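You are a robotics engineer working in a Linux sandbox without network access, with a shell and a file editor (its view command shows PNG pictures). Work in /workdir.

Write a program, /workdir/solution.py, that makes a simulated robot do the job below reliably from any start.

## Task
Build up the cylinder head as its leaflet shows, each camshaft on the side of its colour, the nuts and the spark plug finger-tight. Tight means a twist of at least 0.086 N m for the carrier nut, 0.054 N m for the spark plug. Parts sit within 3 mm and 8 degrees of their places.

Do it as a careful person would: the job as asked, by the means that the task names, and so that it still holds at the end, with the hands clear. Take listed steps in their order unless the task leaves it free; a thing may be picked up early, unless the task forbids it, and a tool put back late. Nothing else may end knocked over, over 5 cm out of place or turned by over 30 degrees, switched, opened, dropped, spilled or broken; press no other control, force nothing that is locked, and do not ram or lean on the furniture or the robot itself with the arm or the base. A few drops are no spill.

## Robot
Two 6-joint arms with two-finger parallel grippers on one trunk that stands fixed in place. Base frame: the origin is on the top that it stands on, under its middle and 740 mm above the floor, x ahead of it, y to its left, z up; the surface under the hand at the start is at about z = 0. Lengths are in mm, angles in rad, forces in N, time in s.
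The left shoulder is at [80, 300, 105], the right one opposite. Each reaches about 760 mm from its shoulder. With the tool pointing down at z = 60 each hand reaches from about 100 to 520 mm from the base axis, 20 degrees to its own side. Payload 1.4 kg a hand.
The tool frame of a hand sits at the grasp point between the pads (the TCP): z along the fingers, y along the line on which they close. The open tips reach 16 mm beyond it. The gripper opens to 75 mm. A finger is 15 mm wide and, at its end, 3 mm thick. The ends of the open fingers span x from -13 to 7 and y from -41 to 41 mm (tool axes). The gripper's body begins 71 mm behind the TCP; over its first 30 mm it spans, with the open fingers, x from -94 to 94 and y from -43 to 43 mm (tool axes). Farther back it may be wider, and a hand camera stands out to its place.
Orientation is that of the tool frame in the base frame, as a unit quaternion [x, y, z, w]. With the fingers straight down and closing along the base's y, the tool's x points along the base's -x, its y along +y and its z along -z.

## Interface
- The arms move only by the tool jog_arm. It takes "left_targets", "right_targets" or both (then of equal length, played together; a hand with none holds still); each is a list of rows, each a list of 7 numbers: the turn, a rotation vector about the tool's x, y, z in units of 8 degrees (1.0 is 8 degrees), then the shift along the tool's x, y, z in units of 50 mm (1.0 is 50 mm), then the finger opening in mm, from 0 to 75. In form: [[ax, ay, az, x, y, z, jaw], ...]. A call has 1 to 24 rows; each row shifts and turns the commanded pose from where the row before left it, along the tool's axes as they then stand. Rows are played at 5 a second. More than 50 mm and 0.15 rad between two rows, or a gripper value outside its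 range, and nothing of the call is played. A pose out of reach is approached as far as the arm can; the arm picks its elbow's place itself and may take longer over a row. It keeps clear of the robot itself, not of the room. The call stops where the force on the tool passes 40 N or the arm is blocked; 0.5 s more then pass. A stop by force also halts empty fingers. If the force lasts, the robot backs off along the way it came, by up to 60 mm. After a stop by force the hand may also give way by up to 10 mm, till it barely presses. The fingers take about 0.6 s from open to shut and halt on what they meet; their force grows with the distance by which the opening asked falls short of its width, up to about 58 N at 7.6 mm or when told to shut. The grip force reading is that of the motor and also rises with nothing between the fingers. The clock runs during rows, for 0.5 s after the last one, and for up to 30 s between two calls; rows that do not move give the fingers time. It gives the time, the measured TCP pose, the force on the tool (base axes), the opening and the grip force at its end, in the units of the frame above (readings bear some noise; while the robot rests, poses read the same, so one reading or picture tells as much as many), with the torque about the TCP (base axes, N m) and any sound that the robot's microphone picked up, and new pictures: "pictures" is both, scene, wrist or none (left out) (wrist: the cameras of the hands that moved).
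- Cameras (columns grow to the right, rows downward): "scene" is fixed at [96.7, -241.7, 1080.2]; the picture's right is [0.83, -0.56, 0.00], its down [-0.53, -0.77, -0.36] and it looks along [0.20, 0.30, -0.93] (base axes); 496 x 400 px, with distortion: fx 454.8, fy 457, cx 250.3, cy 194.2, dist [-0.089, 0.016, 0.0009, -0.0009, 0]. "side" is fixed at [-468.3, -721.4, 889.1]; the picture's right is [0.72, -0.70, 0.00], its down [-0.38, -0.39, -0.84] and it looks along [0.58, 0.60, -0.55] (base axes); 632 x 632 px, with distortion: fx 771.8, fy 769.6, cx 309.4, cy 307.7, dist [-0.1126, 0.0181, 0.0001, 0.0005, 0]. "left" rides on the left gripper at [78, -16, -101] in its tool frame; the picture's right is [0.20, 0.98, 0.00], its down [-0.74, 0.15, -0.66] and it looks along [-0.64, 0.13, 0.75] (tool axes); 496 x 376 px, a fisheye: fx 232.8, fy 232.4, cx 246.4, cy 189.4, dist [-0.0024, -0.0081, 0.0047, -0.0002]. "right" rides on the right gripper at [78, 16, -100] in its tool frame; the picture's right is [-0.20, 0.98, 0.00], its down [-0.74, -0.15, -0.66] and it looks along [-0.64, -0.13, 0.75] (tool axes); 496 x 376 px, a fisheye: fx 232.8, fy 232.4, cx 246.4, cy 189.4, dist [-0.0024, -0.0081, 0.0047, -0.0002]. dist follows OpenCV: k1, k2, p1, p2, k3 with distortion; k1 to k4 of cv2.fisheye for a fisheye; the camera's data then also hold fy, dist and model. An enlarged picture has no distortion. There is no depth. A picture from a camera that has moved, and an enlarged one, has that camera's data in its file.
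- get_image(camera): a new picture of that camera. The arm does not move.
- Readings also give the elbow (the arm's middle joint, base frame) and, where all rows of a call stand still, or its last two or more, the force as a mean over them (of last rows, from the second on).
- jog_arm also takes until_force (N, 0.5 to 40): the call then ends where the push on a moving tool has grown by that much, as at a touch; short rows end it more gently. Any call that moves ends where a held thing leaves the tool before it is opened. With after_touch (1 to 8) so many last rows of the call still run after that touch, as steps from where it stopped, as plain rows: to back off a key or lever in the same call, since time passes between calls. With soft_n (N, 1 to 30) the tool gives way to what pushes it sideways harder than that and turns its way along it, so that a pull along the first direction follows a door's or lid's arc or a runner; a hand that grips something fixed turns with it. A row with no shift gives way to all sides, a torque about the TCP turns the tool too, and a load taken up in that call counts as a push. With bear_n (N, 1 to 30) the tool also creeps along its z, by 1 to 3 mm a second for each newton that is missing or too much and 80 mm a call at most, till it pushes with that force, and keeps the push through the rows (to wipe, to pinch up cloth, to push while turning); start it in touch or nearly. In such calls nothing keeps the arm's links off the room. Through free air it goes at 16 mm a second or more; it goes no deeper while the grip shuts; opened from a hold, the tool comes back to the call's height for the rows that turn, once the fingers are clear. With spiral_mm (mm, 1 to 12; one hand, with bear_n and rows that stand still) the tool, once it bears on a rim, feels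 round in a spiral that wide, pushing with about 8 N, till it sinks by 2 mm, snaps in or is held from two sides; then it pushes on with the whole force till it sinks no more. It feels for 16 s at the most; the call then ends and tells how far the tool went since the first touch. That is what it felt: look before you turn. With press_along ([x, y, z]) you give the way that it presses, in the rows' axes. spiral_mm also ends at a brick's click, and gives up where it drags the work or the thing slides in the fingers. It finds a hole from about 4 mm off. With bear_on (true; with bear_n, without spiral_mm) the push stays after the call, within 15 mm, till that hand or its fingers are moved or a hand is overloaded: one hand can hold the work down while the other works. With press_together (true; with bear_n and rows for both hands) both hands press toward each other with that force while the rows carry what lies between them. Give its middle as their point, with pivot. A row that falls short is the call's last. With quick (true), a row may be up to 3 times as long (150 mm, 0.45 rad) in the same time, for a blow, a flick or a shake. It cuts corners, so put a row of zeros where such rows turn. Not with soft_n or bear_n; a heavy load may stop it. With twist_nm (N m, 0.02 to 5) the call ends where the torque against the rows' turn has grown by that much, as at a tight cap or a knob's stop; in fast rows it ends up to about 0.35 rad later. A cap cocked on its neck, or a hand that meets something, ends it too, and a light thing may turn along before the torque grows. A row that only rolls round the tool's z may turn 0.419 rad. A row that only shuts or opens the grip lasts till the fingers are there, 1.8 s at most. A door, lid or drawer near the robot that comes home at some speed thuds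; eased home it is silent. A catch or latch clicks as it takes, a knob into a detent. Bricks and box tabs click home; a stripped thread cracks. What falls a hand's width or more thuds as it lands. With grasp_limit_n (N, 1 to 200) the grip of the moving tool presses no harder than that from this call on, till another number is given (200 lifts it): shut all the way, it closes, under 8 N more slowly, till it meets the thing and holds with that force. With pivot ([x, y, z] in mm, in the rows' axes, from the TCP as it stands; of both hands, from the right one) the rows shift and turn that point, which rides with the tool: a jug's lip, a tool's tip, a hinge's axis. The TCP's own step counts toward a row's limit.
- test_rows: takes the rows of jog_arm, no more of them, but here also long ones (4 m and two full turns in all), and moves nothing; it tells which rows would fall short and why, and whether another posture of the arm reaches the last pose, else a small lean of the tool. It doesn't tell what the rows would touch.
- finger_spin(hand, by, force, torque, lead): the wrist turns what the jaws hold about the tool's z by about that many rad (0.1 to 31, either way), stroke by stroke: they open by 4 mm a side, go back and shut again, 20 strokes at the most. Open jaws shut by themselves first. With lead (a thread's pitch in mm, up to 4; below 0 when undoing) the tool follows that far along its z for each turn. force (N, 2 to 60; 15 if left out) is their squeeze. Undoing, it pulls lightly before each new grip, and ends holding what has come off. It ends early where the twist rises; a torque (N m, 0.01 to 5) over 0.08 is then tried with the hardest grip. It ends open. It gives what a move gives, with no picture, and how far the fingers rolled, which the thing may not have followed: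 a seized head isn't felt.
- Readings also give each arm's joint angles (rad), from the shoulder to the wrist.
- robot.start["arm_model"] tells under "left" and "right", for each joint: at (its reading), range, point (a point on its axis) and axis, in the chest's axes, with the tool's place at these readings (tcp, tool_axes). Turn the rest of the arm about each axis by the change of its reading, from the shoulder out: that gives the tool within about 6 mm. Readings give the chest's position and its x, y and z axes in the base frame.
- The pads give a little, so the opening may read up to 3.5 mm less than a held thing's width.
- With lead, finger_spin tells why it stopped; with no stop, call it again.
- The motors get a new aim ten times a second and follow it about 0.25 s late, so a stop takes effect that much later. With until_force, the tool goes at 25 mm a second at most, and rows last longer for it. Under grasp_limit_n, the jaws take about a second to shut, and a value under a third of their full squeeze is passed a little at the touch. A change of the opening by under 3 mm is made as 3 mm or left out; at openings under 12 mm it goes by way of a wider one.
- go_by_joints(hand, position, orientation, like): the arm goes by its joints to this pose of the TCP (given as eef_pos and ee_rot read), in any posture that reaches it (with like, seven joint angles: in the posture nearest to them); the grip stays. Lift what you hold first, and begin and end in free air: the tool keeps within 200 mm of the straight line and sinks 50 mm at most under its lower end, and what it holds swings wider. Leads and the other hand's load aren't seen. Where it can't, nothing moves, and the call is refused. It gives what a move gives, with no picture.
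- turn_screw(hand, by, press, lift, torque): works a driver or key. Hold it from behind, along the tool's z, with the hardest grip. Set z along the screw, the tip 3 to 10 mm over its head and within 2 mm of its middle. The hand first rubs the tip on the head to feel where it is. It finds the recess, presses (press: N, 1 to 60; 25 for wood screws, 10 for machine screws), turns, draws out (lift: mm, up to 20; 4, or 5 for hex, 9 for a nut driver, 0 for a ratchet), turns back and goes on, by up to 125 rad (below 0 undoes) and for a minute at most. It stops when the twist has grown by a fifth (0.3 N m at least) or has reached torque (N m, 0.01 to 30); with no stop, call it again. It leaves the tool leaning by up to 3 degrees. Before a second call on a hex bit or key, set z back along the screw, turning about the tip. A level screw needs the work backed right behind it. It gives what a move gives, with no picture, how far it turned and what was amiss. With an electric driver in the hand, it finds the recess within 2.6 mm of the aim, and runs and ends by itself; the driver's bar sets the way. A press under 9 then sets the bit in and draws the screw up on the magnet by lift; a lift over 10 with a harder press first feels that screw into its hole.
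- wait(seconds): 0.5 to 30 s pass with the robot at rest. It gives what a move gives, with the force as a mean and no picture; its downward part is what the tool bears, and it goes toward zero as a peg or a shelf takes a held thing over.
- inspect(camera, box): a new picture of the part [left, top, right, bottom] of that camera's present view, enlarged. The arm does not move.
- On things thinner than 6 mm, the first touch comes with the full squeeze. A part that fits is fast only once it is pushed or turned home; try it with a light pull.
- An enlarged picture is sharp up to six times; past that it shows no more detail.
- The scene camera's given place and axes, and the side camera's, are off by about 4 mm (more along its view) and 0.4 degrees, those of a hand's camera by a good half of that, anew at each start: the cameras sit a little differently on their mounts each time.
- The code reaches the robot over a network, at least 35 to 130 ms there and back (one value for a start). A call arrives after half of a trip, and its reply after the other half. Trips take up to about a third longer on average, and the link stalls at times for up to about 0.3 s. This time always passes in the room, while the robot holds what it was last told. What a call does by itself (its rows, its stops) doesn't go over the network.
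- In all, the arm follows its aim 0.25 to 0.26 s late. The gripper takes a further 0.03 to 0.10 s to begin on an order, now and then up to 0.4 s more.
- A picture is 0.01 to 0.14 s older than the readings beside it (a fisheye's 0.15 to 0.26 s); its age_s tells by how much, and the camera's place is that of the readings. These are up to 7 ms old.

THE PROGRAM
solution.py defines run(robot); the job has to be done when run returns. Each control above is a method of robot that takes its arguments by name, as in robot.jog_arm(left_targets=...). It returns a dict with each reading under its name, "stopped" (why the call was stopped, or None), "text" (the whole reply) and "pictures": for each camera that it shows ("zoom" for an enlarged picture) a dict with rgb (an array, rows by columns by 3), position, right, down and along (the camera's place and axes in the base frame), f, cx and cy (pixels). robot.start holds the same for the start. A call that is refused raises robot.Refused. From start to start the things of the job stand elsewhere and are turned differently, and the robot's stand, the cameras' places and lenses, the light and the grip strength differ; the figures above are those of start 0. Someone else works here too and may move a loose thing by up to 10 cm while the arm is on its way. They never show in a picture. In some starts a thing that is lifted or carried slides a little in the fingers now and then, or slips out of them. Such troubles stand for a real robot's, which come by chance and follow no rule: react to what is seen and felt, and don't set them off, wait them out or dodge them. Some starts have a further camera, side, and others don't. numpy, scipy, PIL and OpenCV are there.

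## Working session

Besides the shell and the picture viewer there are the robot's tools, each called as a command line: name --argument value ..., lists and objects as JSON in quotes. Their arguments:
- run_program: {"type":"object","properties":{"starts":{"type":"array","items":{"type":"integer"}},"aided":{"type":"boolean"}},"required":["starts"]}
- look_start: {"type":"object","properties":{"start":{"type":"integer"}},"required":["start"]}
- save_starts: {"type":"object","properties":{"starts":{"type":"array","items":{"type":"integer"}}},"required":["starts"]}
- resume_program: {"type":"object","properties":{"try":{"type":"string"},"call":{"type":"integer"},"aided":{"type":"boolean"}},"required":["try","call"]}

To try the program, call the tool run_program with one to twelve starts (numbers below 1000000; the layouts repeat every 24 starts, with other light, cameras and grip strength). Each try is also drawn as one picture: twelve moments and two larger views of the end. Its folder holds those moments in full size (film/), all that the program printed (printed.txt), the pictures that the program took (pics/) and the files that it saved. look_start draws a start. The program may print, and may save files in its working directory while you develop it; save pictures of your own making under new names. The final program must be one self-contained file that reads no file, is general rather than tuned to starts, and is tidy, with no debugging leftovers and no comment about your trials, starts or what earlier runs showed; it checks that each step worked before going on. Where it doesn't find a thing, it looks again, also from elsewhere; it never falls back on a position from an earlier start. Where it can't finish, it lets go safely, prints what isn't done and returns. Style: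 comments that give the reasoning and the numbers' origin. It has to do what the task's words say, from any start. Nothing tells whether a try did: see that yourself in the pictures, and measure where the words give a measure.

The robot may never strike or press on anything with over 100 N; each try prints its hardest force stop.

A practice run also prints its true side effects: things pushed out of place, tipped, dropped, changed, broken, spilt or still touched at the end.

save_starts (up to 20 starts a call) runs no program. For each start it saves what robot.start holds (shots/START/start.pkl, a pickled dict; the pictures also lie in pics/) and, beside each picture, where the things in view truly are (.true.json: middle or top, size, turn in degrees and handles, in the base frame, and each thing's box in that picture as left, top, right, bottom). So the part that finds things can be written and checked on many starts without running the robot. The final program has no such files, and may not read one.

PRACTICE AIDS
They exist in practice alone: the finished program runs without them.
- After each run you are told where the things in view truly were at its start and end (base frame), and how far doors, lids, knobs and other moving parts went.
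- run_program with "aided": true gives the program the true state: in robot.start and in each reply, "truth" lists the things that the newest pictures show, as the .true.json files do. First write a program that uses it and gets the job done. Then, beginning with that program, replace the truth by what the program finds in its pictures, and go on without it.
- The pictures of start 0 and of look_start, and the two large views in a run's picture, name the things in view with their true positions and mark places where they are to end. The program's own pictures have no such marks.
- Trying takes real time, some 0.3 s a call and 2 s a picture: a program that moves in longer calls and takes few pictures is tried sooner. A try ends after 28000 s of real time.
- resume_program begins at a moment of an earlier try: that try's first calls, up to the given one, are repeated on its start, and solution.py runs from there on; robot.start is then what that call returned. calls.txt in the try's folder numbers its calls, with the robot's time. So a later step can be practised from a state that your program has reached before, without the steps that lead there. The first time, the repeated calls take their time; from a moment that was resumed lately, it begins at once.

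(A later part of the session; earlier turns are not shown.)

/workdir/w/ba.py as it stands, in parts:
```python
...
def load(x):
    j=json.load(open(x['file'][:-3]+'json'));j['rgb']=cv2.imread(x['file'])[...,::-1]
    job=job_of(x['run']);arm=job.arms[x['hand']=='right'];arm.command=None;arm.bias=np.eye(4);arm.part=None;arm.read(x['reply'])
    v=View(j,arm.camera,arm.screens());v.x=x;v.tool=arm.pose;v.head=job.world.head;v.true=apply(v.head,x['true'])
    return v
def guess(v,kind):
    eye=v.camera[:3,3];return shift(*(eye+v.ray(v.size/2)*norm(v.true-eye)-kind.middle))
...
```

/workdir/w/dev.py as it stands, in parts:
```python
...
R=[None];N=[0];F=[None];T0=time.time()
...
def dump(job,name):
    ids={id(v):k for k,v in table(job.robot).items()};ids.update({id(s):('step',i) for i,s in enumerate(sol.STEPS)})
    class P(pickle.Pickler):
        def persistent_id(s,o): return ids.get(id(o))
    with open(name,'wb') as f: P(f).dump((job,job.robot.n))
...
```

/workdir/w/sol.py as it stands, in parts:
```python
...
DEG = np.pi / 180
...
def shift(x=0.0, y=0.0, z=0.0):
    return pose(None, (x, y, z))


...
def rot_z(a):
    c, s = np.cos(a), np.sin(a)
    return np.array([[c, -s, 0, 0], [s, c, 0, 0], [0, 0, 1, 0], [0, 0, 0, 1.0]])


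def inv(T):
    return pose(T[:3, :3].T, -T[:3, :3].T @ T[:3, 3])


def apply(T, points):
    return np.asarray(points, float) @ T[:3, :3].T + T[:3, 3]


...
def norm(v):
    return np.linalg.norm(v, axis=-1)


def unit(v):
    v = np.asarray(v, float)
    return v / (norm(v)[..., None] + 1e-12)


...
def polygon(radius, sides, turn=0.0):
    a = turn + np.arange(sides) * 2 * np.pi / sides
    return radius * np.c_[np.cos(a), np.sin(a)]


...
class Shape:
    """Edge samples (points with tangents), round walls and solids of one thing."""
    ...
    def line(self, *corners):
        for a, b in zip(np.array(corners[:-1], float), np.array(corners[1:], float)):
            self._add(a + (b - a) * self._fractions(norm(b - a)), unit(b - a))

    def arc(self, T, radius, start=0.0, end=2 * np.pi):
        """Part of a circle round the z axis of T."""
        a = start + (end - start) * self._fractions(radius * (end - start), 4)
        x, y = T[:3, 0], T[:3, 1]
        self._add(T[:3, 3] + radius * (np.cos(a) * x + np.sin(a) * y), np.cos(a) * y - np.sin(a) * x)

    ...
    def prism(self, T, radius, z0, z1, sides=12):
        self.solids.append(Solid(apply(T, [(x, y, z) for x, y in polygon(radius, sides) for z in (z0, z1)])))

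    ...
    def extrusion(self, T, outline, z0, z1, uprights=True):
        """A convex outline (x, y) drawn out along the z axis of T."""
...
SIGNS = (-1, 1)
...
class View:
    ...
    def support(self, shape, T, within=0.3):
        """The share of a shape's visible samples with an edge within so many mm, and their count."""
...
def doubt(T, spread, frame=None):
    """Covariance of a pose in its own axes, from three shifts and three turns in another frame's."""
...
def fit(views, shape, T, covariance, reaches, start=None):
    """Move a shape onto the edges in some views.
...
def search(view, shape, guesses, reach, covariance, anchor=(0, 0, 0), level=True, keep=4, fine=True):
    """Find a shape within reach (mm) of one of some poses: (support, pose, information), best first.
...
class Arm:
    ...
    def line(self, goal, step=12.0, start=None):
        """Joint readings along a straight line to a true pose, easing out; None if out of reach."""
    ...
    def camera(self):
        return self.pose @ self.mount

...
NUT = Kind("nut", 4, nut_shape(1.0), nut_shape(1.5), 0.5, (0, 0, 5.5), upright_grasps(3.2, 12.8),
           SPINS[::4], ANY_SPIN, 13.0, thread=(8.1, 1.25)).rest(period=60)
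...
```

View /tmp/m.jpg

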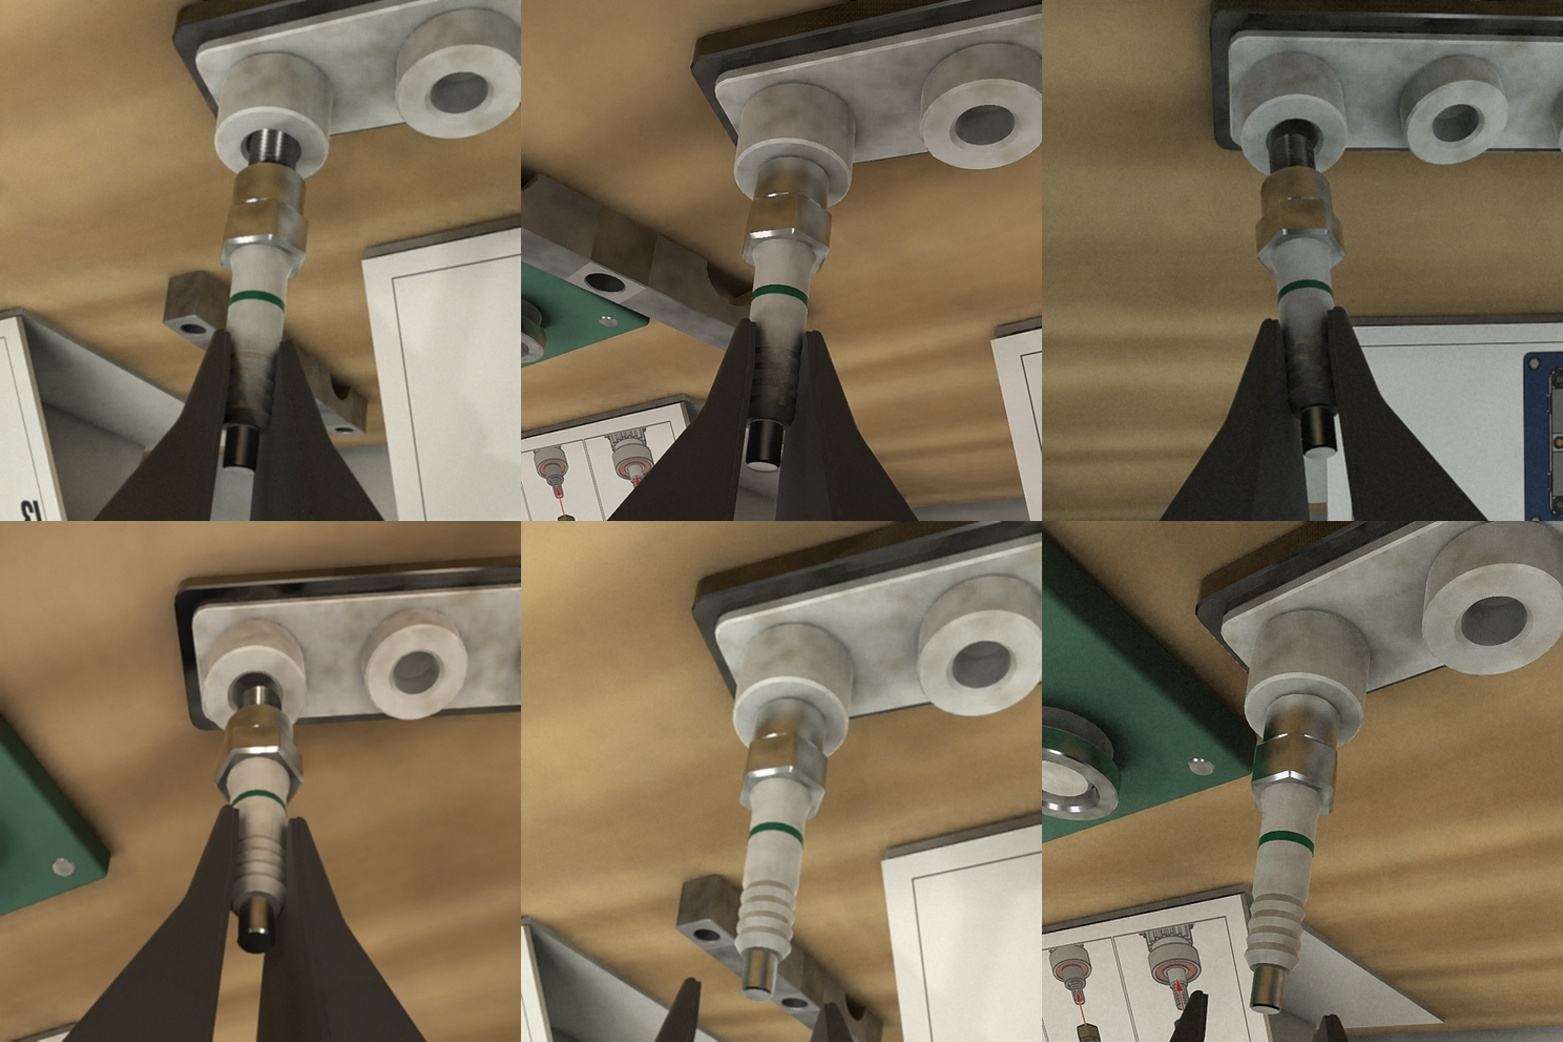

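```bash
cd /workdir/w; cat > nutev.py <<'EOF'
from ba import *
A=pickle.load(open('grab.pkl','rb'))
def nut2(spacing):
    s=Shape(spacing)
    for r,z in ((8.3,.3),(8.15,1.5),(7.7,2.0),(4.85,11),(4.23,10.4)): s.arc(shift(z=z),r)
    s.prism(np.eye(4),8.2,0,1.5,16)
    s.extrusion(np.eye(4),polygon(7.5,6),2.3,10.4,uprights=UP)
    s.line(*[(x,y,11) for x,y in polygon(6.8,6)[[0,1,2,3,4,5,0]]])
    return s
def polish(v,S,T,T0,cov):
    x,y,ray=v.camera[:3,0],v.camera[:3,1],unit(T[:3,3]-v.camera[:3,3])
    starts=[T]+[shift(*(a*d))@T for d in (.5*x,.6*y,3*ray,6*ray) for a in SIGNS]
    return max((fit([v],S,T0,cov(T0),(.4,.3,.2),P)[0] for P in starts),key=lambda P:v.support(S,P,.15)[0])
L=[x for x in A if x['kind']=='nut' and (x['label']=='held' or x['true'][2]<20 and x['support']>.5 and norm(x['off'])<9)]
cov=lambda T:doubt(T,[4,4,4,.02,.02,.2],shift(*apply(T,NUT.middle)))
res={}
for x in L:
    v=load(x);T0=guess(v,NUT);out=[]
    for UP in (None,True,False):
        S=NUT.shape if UP is None else nut2(1.0)
        T=search(v,S,[T0@rot_z(a*DEG) for a in range(-24,25,12)],5,cov,NUT.middle,False)[0][1]
        out.append(T)
        if UP is not None: out.append(polish(v,S,T,T,cov))
    res[x['run'],x['n']]=(x['label'],v.tool,v.camera,out,v.true,[v.support(S,T)[0] for T in out])
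pickle.dump(res,open('nutev.pkl','wb'))
EOF
time python3 nutev.py; cat > nutev2.py <<'EOF'
from ba import *
res=pickle.load(open('nutev.pkl','rb'));K=list(res)
for lab in ('part','held'):
    D=[];Y=[];Z=[]
    for a,b in zip(K,K[1:]):
        A,B=res[a],res[b]
        if a[0]==b[0] and A[0]==B[0]==lab and b[1]-a[1]<12 and (lab=='held' or norm(A[4]-B[4])<2):
            f=(lambda R,T:apply(inv(R[1])@T,NUT.middle)) if lab=='held' else (lambda R,T:apply(T,NUT.middle))
            D.append([norm(f(A,P)-f(B,Q)) for P,Q in zip(A[3],B[3])])
    D=np.array(D);print(lab,len(D),'median',np.median(D,0),'p90',np.percentile(D,90,0))
    print(' support',np.mean([r[5] for r in res.values() if r[0]==lab],0))
    E=np.array([[(apply(T,NUT.middle)-r[4])@unit(r[4]-r[2][:3,3]) for T in r[3]] for r in res.values() if r[0]==lab]);print(' depth-true',np.median(E,0),E.std(0))
Y=np.array([[apply(inv(r[1])@T,NUT.middle)[1] for T in r[3]] for r in res.values() if r[0]=='held']);print('y',np.median(Y,0),np.percentile(np.abs(Y-np.median(Y,0)),(50,90),0))
EOF
python3 nutev2.py
```

```text
part 45 median [1.53 1.27 1.25 1.27 1.25] p90 [3.05 2.64 2.7  2.94 2.81]
 support [0.85 0.85 0.86 0.85 0.86]
 depth-true [-1.4  -0.56 -0.52 -0.58 -0.51] [1.41 1.26 1.29 1.35 1.3 ]
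held 48 median [0.55 0.23 0.24 0.28 0.2 ] p90 [2.51 0.79 0.6  0.77 0.71]
 support [0.85 0.89 0.89 0.89 0.89]
 depth-true [2.28 0.3  0.36 0.29 0.33] [1.31 1.14 1.19 1.06 1.13]
y [0.39 0.16 0.14 0.15 0.14] [[0.15 0.08 0.04 0.08 0.04]
 [0.44 0.23 0.21 0.25 0.22]]
real	1m40.726s
user	1m39.772s
sys	0m0.537s
```

```bash
cd /workdir/w; for s in 0 2 7 8 9 11 14 15 16 17 20; do awk '/STEP 4/{p=1} /STEP 5/{p=0} p' ../runs/037_start$s/log.txt | grep -E "fetch|dip|  z |TROUB" | sed -E 's/ +/ /g' | awk '{if($2=="z"){last=$0}else{if(last)print last;last="";print}} END{if(last)print last}' | sed -E 's/fetch spark plug \[[^]]*\]//; s/\[[-0-9., ]*,[-0-9., ]*\]//; s/TROUBLE.*/X/' | cut -d' ' -f2- | tr '\n' ';' | sed -E 's/\| T \[[^]]*\] //g' | cut -c1-700; echo; done
```

```text
 left grasp 3 4.47 7.08;dip 0.30 [-0.23 1.54 -1.57] off [-0.5 -1.1 1.9] tilt 0/1;z -6.70 [0.97 1.04 -1.4 ]  off [-0.9 -1. 1.7] tilt 0/0;

 left grasp 0 1.79 2.94;dip 0.30 [-0.51 -0.38 0.33] off [-4.5 12.2 1. ] tilt 2/2;z -6.70 [0.89 0.42 -1.26]  off [-5.4 11.5 1.6] tilt 0/1;

 right grasp 2 1.94 7.98;dip 0.30 [1.3 1.75 5.07] off [0.4 0.4 0.2] tilt 2/0;z -3.20 [0.2 -1.9 0.1]  off [-0.3 1.9 0.2] tilt 0/0;

 left grasp 1 2.04 3.45;dip 0.30 [-1.81 -4.67 2.77] off [0.9 3.8 -2.4] tilt 0/2;z -10.20 [0.48 -3.8 2.87]  off [0. 3.4 -2.6] tilt 0/1;X;dip 0.30 [1.34 0.2 9.61] off [2.4 3.8 -3.3] tilt 3/2;z -3.20 [2.11 0.08 9.64]  off [1.7 4. -3.3] tilt 1/1;X;dip 0.30 [-1.24 -0.54 3.3 ] off [1.6 0.9 -3. ] tilt 5/2;z -10.20 [-1.8 -1.97 2.88]  off [1.8 1.4 -2.6] tilt 0/1;X;dip 0.30 [-3.72 -2.24 3.35] off [3. 2.2 -3. ] tilt 0/2;z -10.20 [-0.28 0.37 2.88]  off [1.4 0.3 -2.6] tilt 0/1;X;dip 0.30 [-3. -1.29 1.63] off [1.8 0.9 -1.3] tilt 0/2;z -6.70 [-0.09 -0.83 1.59]  off [0.4 0.9 -1.3] tilt 0/1;

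 left grasp 3 3.59 6.31;dip 0.30 [0.23 1.97 -1.82] off [-0.5 -1.1 2.1] tilt 0/1;z -6.70 [1.47 1.56 -1.65]  off [-1.1 -1.2 1.9] tilt 0/1;

 left grasp 3 3.82 6.52;dip 0.30 [0.9 0.11 1.64] off [-2.2 -0.8 2.7] tilt 1/1;z -6.70 [2.21 0.55 -1.92]  off [-1.8 -0.6 2.2] tilt 0/1;

 left grasp 3 4.74 7.52;dip 0.30 [0.41 0.88 0.27] off [-0.8 -0.7 2. ] tilt 1/1;z -6.70 [1.45 1.22 -1.5 ]  off [-1.2 -1.3 1.8] tilt 0/1;

 left grasp 4 5.08 8.57;dip 0.30 [1.13 1.16 3.15] off [-2.7 -2.3 1.2] tilt 2/2;z -6.70 [2.74 1.82 -1.06]  off [-2.4 -1.8 1.4] tilt 0/1;

 right grasp 2 1.91 8.02;dip 0.30 [-0.73 -0.93 -0.18] off [1. 0.5 0.5] tilt 0/1;z -6.70 [-0. -0.62 -0.87]  off [0.2 0.7 1.2] tilt 0/0;

 left grasp 1 2.03 3.45;dip 0.30 [-0.56 -0.84 0.88] off [-0.2 0.5 0.4] tilt 2/1;z -3.20 [0.23 -1.48 -0.03]  off [-0.1 1.4 0.3] tilt 0/0;

 left grasp 1 2.17 3.64;dip 0.30 [-2.08 -1.13 0.42] off [0.8 0.9 -0.1] tilt 0/2;z -3.20 [0.22 -0.92 0.5 ]  off [-0.1 0.9 -0.2] tilt 0/0;
```

```bash
cd /workdir; wc -l src/*.py; cat src/00_head.py src/10_geometry.py src/20_shape.py src/25_models.py
```

```text
    11 src/00_head.py
    77 src/10_geometry.py
   150 src/20_shape.py
   194 src/25_models.py
   251 src/30_view.py
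   331 src/40_arm.py
   129 src/45_space.py
    36 src/50_calibrate.py
   102 src/55_kinds.py
   216 src/60_survey.py
    91 src/65_world.py
   246 src/70_plan.py
    81 src/75_closeup.py
   544 src/80_job.py
  2459 total
"""Build up the cylinder head."""
import itertools
import math
from contextlib import suppress
from functools import cached_property, lru_cache

import cv2
import numpy as np
from scipy.optimize import least_squares
from scipy.spatial import ConvexHull
from scipy.spatial.transform import Rotation

# ---------------------------------------------------------------------------
# Geometry. Poses are 4 x 4 matrices, lengths mm, angles rad.
# ---------------------------------------------------------------------------
DEG = np.pi / 180
EX, EY, EZ = np.eye(3)


def pose(rot=None, pos=(0, 0, 0)):
    T = np.eye(4)
    if rot is not None:
        T[:3, :3] = rot
    T[:3, 3] = pos
    return T


def shift(x=0.0, y=0.0, z=0.0):
    return pose(None, (x, y, z))


def rot_x(a):
    c, s = np.cos(a), np.sin(a)
    return np.array([[1, 0, 0, 0], [0, c, -s, 0], [0, s, c, 0], [0, 0, 0, 1.0]])


def rot_y(a):
    c, s = np.cos(a), np.sin(a)
    return np.array([[c, 0, s, 0], [0, 1, 0, 0], [-s, 0, c, 0], [0, 0, 0, 1.0]])


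def rot_z(a):
    c, s = np.cos(a), np.sin(a)
    return np.array([[c, -s, 0, 0], [s, c, 0, 0], [0, 0, 1, 0], [0, 0, 0, 1.0]])


def inv(T):
    return pose(T[:3, :3].T, -T[:3, :3].T @ T[:3, 3])


def apply(T, points):
    return np.asarray(points, float) @ T[:3, :3].T + T[:3, 3]


def from_step(step):
    """Pose of a step given as (shift, rotation vector)."""
    return pose(cv2.Rodrigues(np.array(step[3:], float))[0], step[:3])


def to_step(T):
    return np.r_[T[:3, 3], Rotation.from_matrix(T[:3, :3]).as_rotvec()]


def norm(v):
    return np.linalg.norm(v, axis=-1)


def unit(v):
    v = np.asarray(v, float)
    return v / (norm(v)[..., None] + 1e-12)


def wrap(a, period=2 * np.pi):
    return (a + period / 2) % period - period / 2


def angle_between(a, b):
    return np.arctan2(norm(np.cross(a, b)), np.dot(a, b))


def turn_onto(a, b):
    """The least turn that takes direction a to direction b."""
    return from_step(np.r_[0, 0, 0, unit(np.cross(a, b)) * angle_between(a, b)])


def heading(T):
    return np.arctan2(T[1, 0], T[0, 0])


# ---------------------------------------------------------------------------
# Shapes: the edges that a camera sees of a thing, and convex solids that
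# serve both to hide edges and to keep the hand clear of it.
# ---------------------------------------------------------------------------
def polygon(radius, sides, turn=0.0):
    a = turn + np.arange(sides) * 2 * np.pi / sides
    return radius * np.c_[np.cos(a), np.sin(a)]


class Solid:
    """The convex hull of some corners."""

    def __init__(self, corners):
        self.corners = np.asarray(corners, float)
        hull = ConvexHull(self.corners)
        planes = np.unique(hull.equations.round(6), axis=0)
        self.normals, self.offsets = planes[:, :3], planes[:, 3]
        self.triangles = self.corners[hull.simplices]
        self.low, self.high = self.corners.min(axis=0), self.corners.max(axis=0)

    def skin(self, spacing):
        """Points all over the surface, no farther apart than spacing."""
        points = []
        for a, b, c in self.triangles:
            n = int(np.ceil(max(norm(b - a), norm(c - a), norm(c - b)) / spacing))
            i, j = np.tril_indices(n + 1)
            points.append(a + np.outer(i / n, b - a) + np.outer(j / n, c - b))
        return np.vstack(points)

    def distance(self, points):
        """How far points lie outside (a lower bound beyond corners); < 0 inside."""
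        return (points @ self.normals.T + self.offsets).max(axis=1)

    def hides(self, eye, points, grow):
        """Whether the solid, grown by so much, stands between eye and points."""
        start = self.normals @ eye + self.offsets - grow
        slope = (points - eye) @ self.normals.T
        at = -start / np.where(np.abs(slope) < 1e-9, 1e-9, slope)
        enter = np.where(slope < 0, at, 0).max(axis=1)
        leave = np.where(slope >= 0, at, 1).min(axis=1)
        return np.maximum(enter, 0) < np.minimum(leave, 1)


class Shape:
    """Edge samples (points with tangents), round walls and solids of one thing."""

    def __init__(self, spacing):
        self.spacing = spacing
        self.points, self.tangents = np.zeros((0, 3)), np.zeros((0, 3))
        self.walls, self.solids = [], []

    def _add(self, points, tangents):
        self.points = np.vstack([self.points, points])
        self.tangents = np.vstack([self.tangents, np.broadcast_to(tangents, points.shape)])

    def _fractions(self, length, least=1):
        n = max(least, int(round(round(length, 0) / self.spacing)))
        return (np.arange(n)[:, None] + 0.5) / n

    def line(self, *corners):
        for a, b in zip(np.array(corners[:-1], float), np.array(corners[1:], float)):
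            self._add(a + (b - a) * self._fractions(norm(b - a)), unit(b - a))

    def arc(self, T, radius, start=0.0, end=2 * np.pi):
        """Part of a circle round the z axis of T."""
        a = start + (end - start) * self._fractions(radius * (end - start), 4)
        x, y = T[:3, 0], T[:3, 1]
        self._add(T[:3, 3] + radius * (np.cos(a) * x + np.sin(a) * y), np.cos(a) * y - np.sin(a) * x)

    def box(self, low, high):
        self.solids.append(Solid([(x, y, z) for x in (low[0], high[0]) for y in (low[1], high[1])
                                  for z in (low[2], high[2])]))

    def prism(self, T, radius, z0, z1, sides=12):
        self.solids.append(Solid(apply(T, [(x, y, z) for x, y in polygon(radius, sides) for z in (z0, z1)])))

    def cylinder(self, T, radius, z0, z1, rims=(True, True)):
        """A cylinder round the z axis of T: its rims, its outline and its solid."""
        for z, shown in zip((z0, z1), rims):
            if shown:
                self.arc(T @ shift(z=z), radius)
        heights = z0 + (z1 - z0) * self._fractions(z1 - z0)
        self.walls.append((T[:3, 3] + heights * T[:3, 2], T[:3, 2], radius))
        self.prism(T, radius, z0, z1, 16)

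    def extrusion(self, T, outline, z0, z1, uprights=True):
        """A convex outline (x, y) drawn out along the z axis of T."""
        low, high = (apply(T, [(x, y, z) for x, y in outline]) for z in (z0, z1))
        for rim in (low, high):
            self.line(*rim, rim[0])
        for ends in zip(low, high) if uprights else ():
            self.line(*ends)
        self.solids.append(Solid([*low, *high]))

    def edges(self, eye):
        """The samples that can be seen from eye, given in the shape's own frame."""
        points, tangents = [self.points], [self.tangents]
        for middles, axis, radius in self.walls:
            out = eye - middles[0]
            out -= axis * (out @ axis)
            if norm(out) > 1.5 * radius:
                c = radius / norm(out)
                across = np.sqrt(1 - c * c) * np.cross(axis, unit(out))
                for side in (-1, 1):
                    points.append(middles + radius * (c * unit(out) + side * across))
                    tangents.append(np.broadcast_to(axis, middles.shape))
        points, tangents = np.vstack(points), np.vstack(tangents)
        seen = ~self.hides(eye, points, -0.25)
        return points[seen], tangents[seen]

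    def hides(self, eye, points, grow):
        hidden = np.zeros(len(points), bool)
        middle, radius = self.ball
        along = np.maximum(unit(points - eye) @ (middle - eye), 0)
        if (norm(middle - eye) ** 2 - along ** 2 < (radius + abs(grow)) ** 2).any():
            for solid in self.solids:
                hidden |= solid.hides(eye, points, grow)
        return hidden

    def distance(self, points):
        return np.min([solid.distance(points) for solid in self.solids], axis=0)

    @cached_property
    def corners(self):
        return np.vstack([solid.corners for solid in self.solids])

    @cached_property
    def ball(self):
        middle = (self.corners.min(axis=0) + self.corners.max(axis=0)) / 2
        return middle, norm(self.corners - middle).max()

    @cached_property
    def skin(self):
        """Points over the outer surface, about 1.5 spacings apart."""
        points = np.vstack([solid.skin(self.spacing) for solid in self.solids])
        points = points[self.distance(points) > -0.3]
        points = points[np.argsort(-points[:, 2])]          # of each cell the highest is kept
        cells = np.floor(points / (1.5 * self.spacing)).astype(int)
        return np.vstack([self.corners, points[np.unique(cells, axis=0, return_index=True)[1]]])



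def unhidden(screens, eye, points, grow=1.0):
    """Which points an eye sees past some (shape, pose) pairs."""
    seen = np.ones(len(points), bool)
    for shape, T in screens:
        back = inv(T)
        seen &= ~shape.hides(apply(back, eye), apply(back, points), grow)
    return seen

# ---------------------------------------------------------------------------
# The kit, measured from enlarged pictures. The head's frame lies on the table
# under the spark plug, x toward the INLET label, y toward the sprockets.
# ---------------------------------------------------------------------------
PLATE_HALF, PLATE_TOP, DECK_TOP = 88.0, 10.0, 60.0
VALVE_X, VALVE_Y, GUIDE_TOP, VALVE_TOP = 38.0, 19.0, 75.0, 79.3
BOSS_TOP = 73.0
WALL_Y, WALL_TOP = 52.0, 98.0
STUD_X, STUD_TOP = 61.0, 129.0
LOBE_BASE, LOBE_NOSE, LOBE_RISE = 13.55, 6.05, 13.9     # two radii, and how far their centres are apart
SIGNS = (-1, 1)


def head_shape():
    s = Shape(3.0)
    s.solids.append(Solid([(a * x, b * y, z) for a in SIGNS for b in SIGNS for z in (0, PLATE_TOP)
                           for x, y in ((PLATE_HALF, 82), (82, PLATE_HALF))]))
    s.box((-73, -62, 0), (73, 62, DECK_TOP))
    s.cylinder(np.eye(4), 12.8, DECK_TOP, BOSS_TOP, (False, True))
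    s.arc(shift(z=BOSS_TOP), 5.3)
    saddle = 10.35
    for a in SIGNS:
        s.line((a * PLATE_HALF, -78, 9.4), (a * PLATE_HALF, 78, 9.4))
        s.line((-78, a * PLATE_HALF, 9.4), (78, a * PLATE_HALF, 9.4))
        s.line(*[(a * x, y, DECK_TOP) for x, y in ((59, -25), (59, 25), (71, 25), (71, -25), (59, -25))])
        y0, y1 = a * WALL_Y - 8, a * WALL_Y + 8
        s.arc(shift(0, a * WALL_Y, WALL_TOP), 5.45)
        s.box((-71, y0, DECK_TOP), (71, y1, WALL_TOP - saddle))
        for x0, x1 in ((-71, -VALVE_X - saddle), (saddle - VALVE_X, VALVE_X - saddle), (VALVE_X + saddle, 71)):
            s.box((x0, y0, DECK_TOP), (x1, y1, WALL_TOP))
            s.line(*[(x, y, WALL_TOP) for x, y in ((x0, y0), (x1, y0), (x1, y1), (x0, y1), (x0, y0))])
        for b in SIGNS:
            s.prism(shift(b * 77, a * 77), 7.5, PLATE_TOP, 16, 6)
            s.cylinder(shift(b * STUD_X, a * WALL_Y), 3.85, WALL_TOP, STUD_TOP, (False, True))
            for y in (y0, y1):
                s.arc(shift(b * VALVE_X, y, WALL_TOP) @ rot_x(np.pi / 2), saddle, np.pi, 2 * np.pi)
            valve = shift(b * VALVE_X, a * VALVE_Y)
            s.cylinder(valve, 17.3, DECK_TOP, GUIDE_TOP, (False, True))
            s.arc(valve @ shift(z=GUIDE_TOP), 13.4)
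            s.cylinder(valve, 9.45, VALVE_TOP - 3, VALVE_TOP, (False, True))
    return s


def tappet_shape(spacing):
    """Origin under the open end."""
    s = Shape(spacing)
    s.cylinder(np.eye(4), 13.0, 0, 21.4)
    s.arc(shift(z=22), 12.5)
    return s


def dowel_shape(spacing):
    s = Shape(spacing)
    s.cylinder(np.eye(4), 5.0, 1.0, 22.8)
    for z in (0, 24):
        s.arc(shift(z=z), 3.8)
    s.prism(np.eye(4), 3.7, 0, 24)
    return s


def nut_shape(spacing):
    """Origin under the flange, two corners of the hexagon on x."""
    s = Shape(spacing)
    s.cylinder(np.eye(4), 8.1, 0, 1.6)
    s.extrusion(np.eye(4), polygon(7.4, 6), 1.6, 10.4)
    s.arc(shift(z=11), 4.85)
    return s


def plug_shape(spacing):
    """Origin at the end of the thread. The hexagon may stand any way, so it has no edges here."""
    s = Shape(spacing)
    s.cylinder(np.eye(4), 4.95, 0, 12.2, (True, False))
    s.cylinder(np.eye(4), 7.5, 12.2, 21.7, (True, False))
    s.prism(np.eye(4), 9.1, 21.7, 30.5)
    s.prism(np.eye(4), 5.3, 30.5, 65)
    s.cylinder(np.eye(4), 5.3, 35, 61, (False, False))
    for z in (39.75, 41.65):                     # the green ring
        s.arc(shift(z=z), 5.42)
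    s.cylinder(np.eye(4), 3.0, 65.6, 72.6, (True, False))
    s.arc(shift(z=73), 2.6)
    return s


def carrier_shape(spacing):
    """Origin under the dowel hole, x along the bar."""
    s = Shape(spacing)
    length, width, top, saddle = 69.7, 7.92, 18.0, 10.4
    s.box((-length, -width, 0), (length, width, top))
    s.line(*[(a * length, b * width, top) for a, b in ((1, 1), (1, -1), (-1, -1), (-1, 1), (1, 1))])
    s.arc(shift(z=top), 5.55)
    for a in SIGNS:
        s.arc(shift(a * STUD_X, 0, top), 4.65)
        s.line((a * length, -width, 0), (a * length, width, 0))
        for x in (9.0, 52.4):                    # where the machined pads end
            s.line(*[(a * x, b * width, z) for b, z in ((-1, 0), (-1, top), (1, top), (1, 0))])
        for y in (-width, width):
            s.arc(shift(a * VALVE_X, y) @ rot_x(np.pi / 2), saddle, 0, np.pi)
            s.line((a * length, y, 0), (a * (VALVE_X + saddle), y, 0))
            s.line((0, y, 0), (a * (VALVE_X - saddle), y, 0))
    return s


def camshaft_shape(spacing, any_roll=False):
    """Origin midway between the journals, y toward the sprocket, z toward the lobes' noses.

    With any_roll it has only those edges that stay as it rolls about its axis.
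    """
    s = Shape(spacing)
    axis = rot_x(-np.pi / 2) @ rot_z(-np.pi / 2)
    for radius, y0, y1 in ((8.1, -63.3, 70.3), (9.8, -60.7, -42.7), (8.4, -5.6, 5.9),
                           (12.35, 40.8, 42.5), (9.85, 43.4, 60.8), (12.35, 61.9, 63.6)):
        s.cylinder(axis, radius, y0, y1)
    base, nose, rise = LOBE_BASE, LOBE_NOSE, LOBE_RISE
    flank = np.arccos((base - nose) / rise)
    lobe = [(base * np.cos(a), base * np.sin(a)) for a in np.linspace(flank, 2 * np.pi - flank, 14)]
    lobe += [(rise + nose * np.cos(a), nose * np.sin(a)) for a in np.linspace(-flank, flank, 7)]
    for y in (-VALVE_Y, VALVE_Y):
        s.cylinder(axis, base, y - 6, y + 6.3, (any_roll, any_roll))
        if not any_roll:
            s.extrusion(axis, lobe, y - 6, y + 6.3, uprights=False)
    s.prism(axis, 7.5, 75.4, 80.4)
    if any_roll:
        s.cylinder(axis, 24.0, 70.3, 75.4)
        return s
    s.prism(axis, 25.5, 70.3, 75.4, 26)
    for y in (70.3, 75.4):
        for a, b in polygon(14.8, 4, np.pi / 4):
            s.arc(axis @ shift(a, b, y), 3.9)
        for tooth, side in itertools.product(range(26), SIGNS):
            s.line(*apply(axis @ rot_z(np.pi / 2 + tooth * np.pi / 13), [(22.4, side * 1.9, y), (25.9, side * 0.5, y)]))
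    bolt = apply(axis, [(a, b, 80.4) for a, b in polygon(6.9, 6, np.pi / 2)])
    s.line(*bolt, bolt[0])
    return s


def rectangle(half_x, half_y):
    return [(-half_x, -half_y), (half_x, -half_y), (half_x, half_y), (-half_x, half_y)]


def rack_shape(spacing):
    """The camshafts' rest: a plate with four V-blocks."""
    s = Shape(spacing)
    s.extrusion(np.eye(4), rectangle(66, 66), 0, 6, uprights=False)
    for a, b, c in itertools.product(SIGNS, repeat=3):
        s.extrusion(shift(a * 42, b * 52) @ rot_x(np.pi / 2),
                    [(0, 6), (c * 17, 6), (c * 17, 31), (c * 11, 31), (0, 19.5)], -6, 6)
    return s


def stand_shape(spacing):
    """The spark plug's stand: two plates with three bosses."""
    s = Shape(spacing)
    s.extrusion(np.eye(4), rectangle(56, 19), 0, 6, uprights=False)
    s.extrusion(np.eye(4), rectangle(52, 15), 6, 11, uprights=False)
    for x in (-38, 0, 38):
        s.cylinder(shift(x), 11.6, 11, 23, (False, True))
        s.arc(shift(x, 0, 23), 5.4)
    return s


# The fingers are flat blades. Each row is a height (tool z), how far the blade reaches back
# there (tool x) and its thickness; the front edge stays at x = 6.6.
TIP_Z, BLADE_FRONT = 15.5, 6.6
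TIPS = np.array([0, 0, TIP_Z])
BLADE = ((TIP_Z, -6.5, 2.4), (-10, -28.5, 6.9), (-31, -52, 15.5), (-46, -82, 22), (-62, -94, 23))


@lru_cache(maxsize=None)
def hand_shape(gap):
    """The gripper at an opening, in its tool frame."""
    s = Shape(1.5)
    for side in SIGNS:
        def place(x, out, z):
            return x, side * (gap / 2 + out), z
        for rows in zip(BLADE, BLADE[1:]):
            s.solids.append(Solid([place(x, out, z) for z, back, thick in rows
                                   for x in (back, BLADE_FRONT) for out in (0, thick)]))
        s.line(place(6.7, 2.13, 14.8), place(6.7, 6.5, -8.2))
        s.line(place(6.7, 9.15, -17.2), place(6.7, 18.95, -39.2))
        s.line(place(-5, 0, TIP_Z), place(5, 0, TIP_Z))
        s.line(place(-6.7, 0, 14.8), place(-25.3, 0, -9.2))
    s.box((-96, -44, -101), (10, 44, -60))
    s.box((-80, -36, -260), (-8, 36, -101))
    return s


@lru_cache(maxsize=None)
def camera_solid(name):
    """The hand's camera and its stalk, which stand out on the tool's +x side."""
    y = -16 if name == "left" else 16
    cube = [(78 + a, y + b, -105 + c) for a in (-18, 18) for b in (-18, 18) for c in (-18, 18)]
    return Solid(cube + [(-20, b, c) for b in (-10, 10) for c in (-101, -125)])
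```

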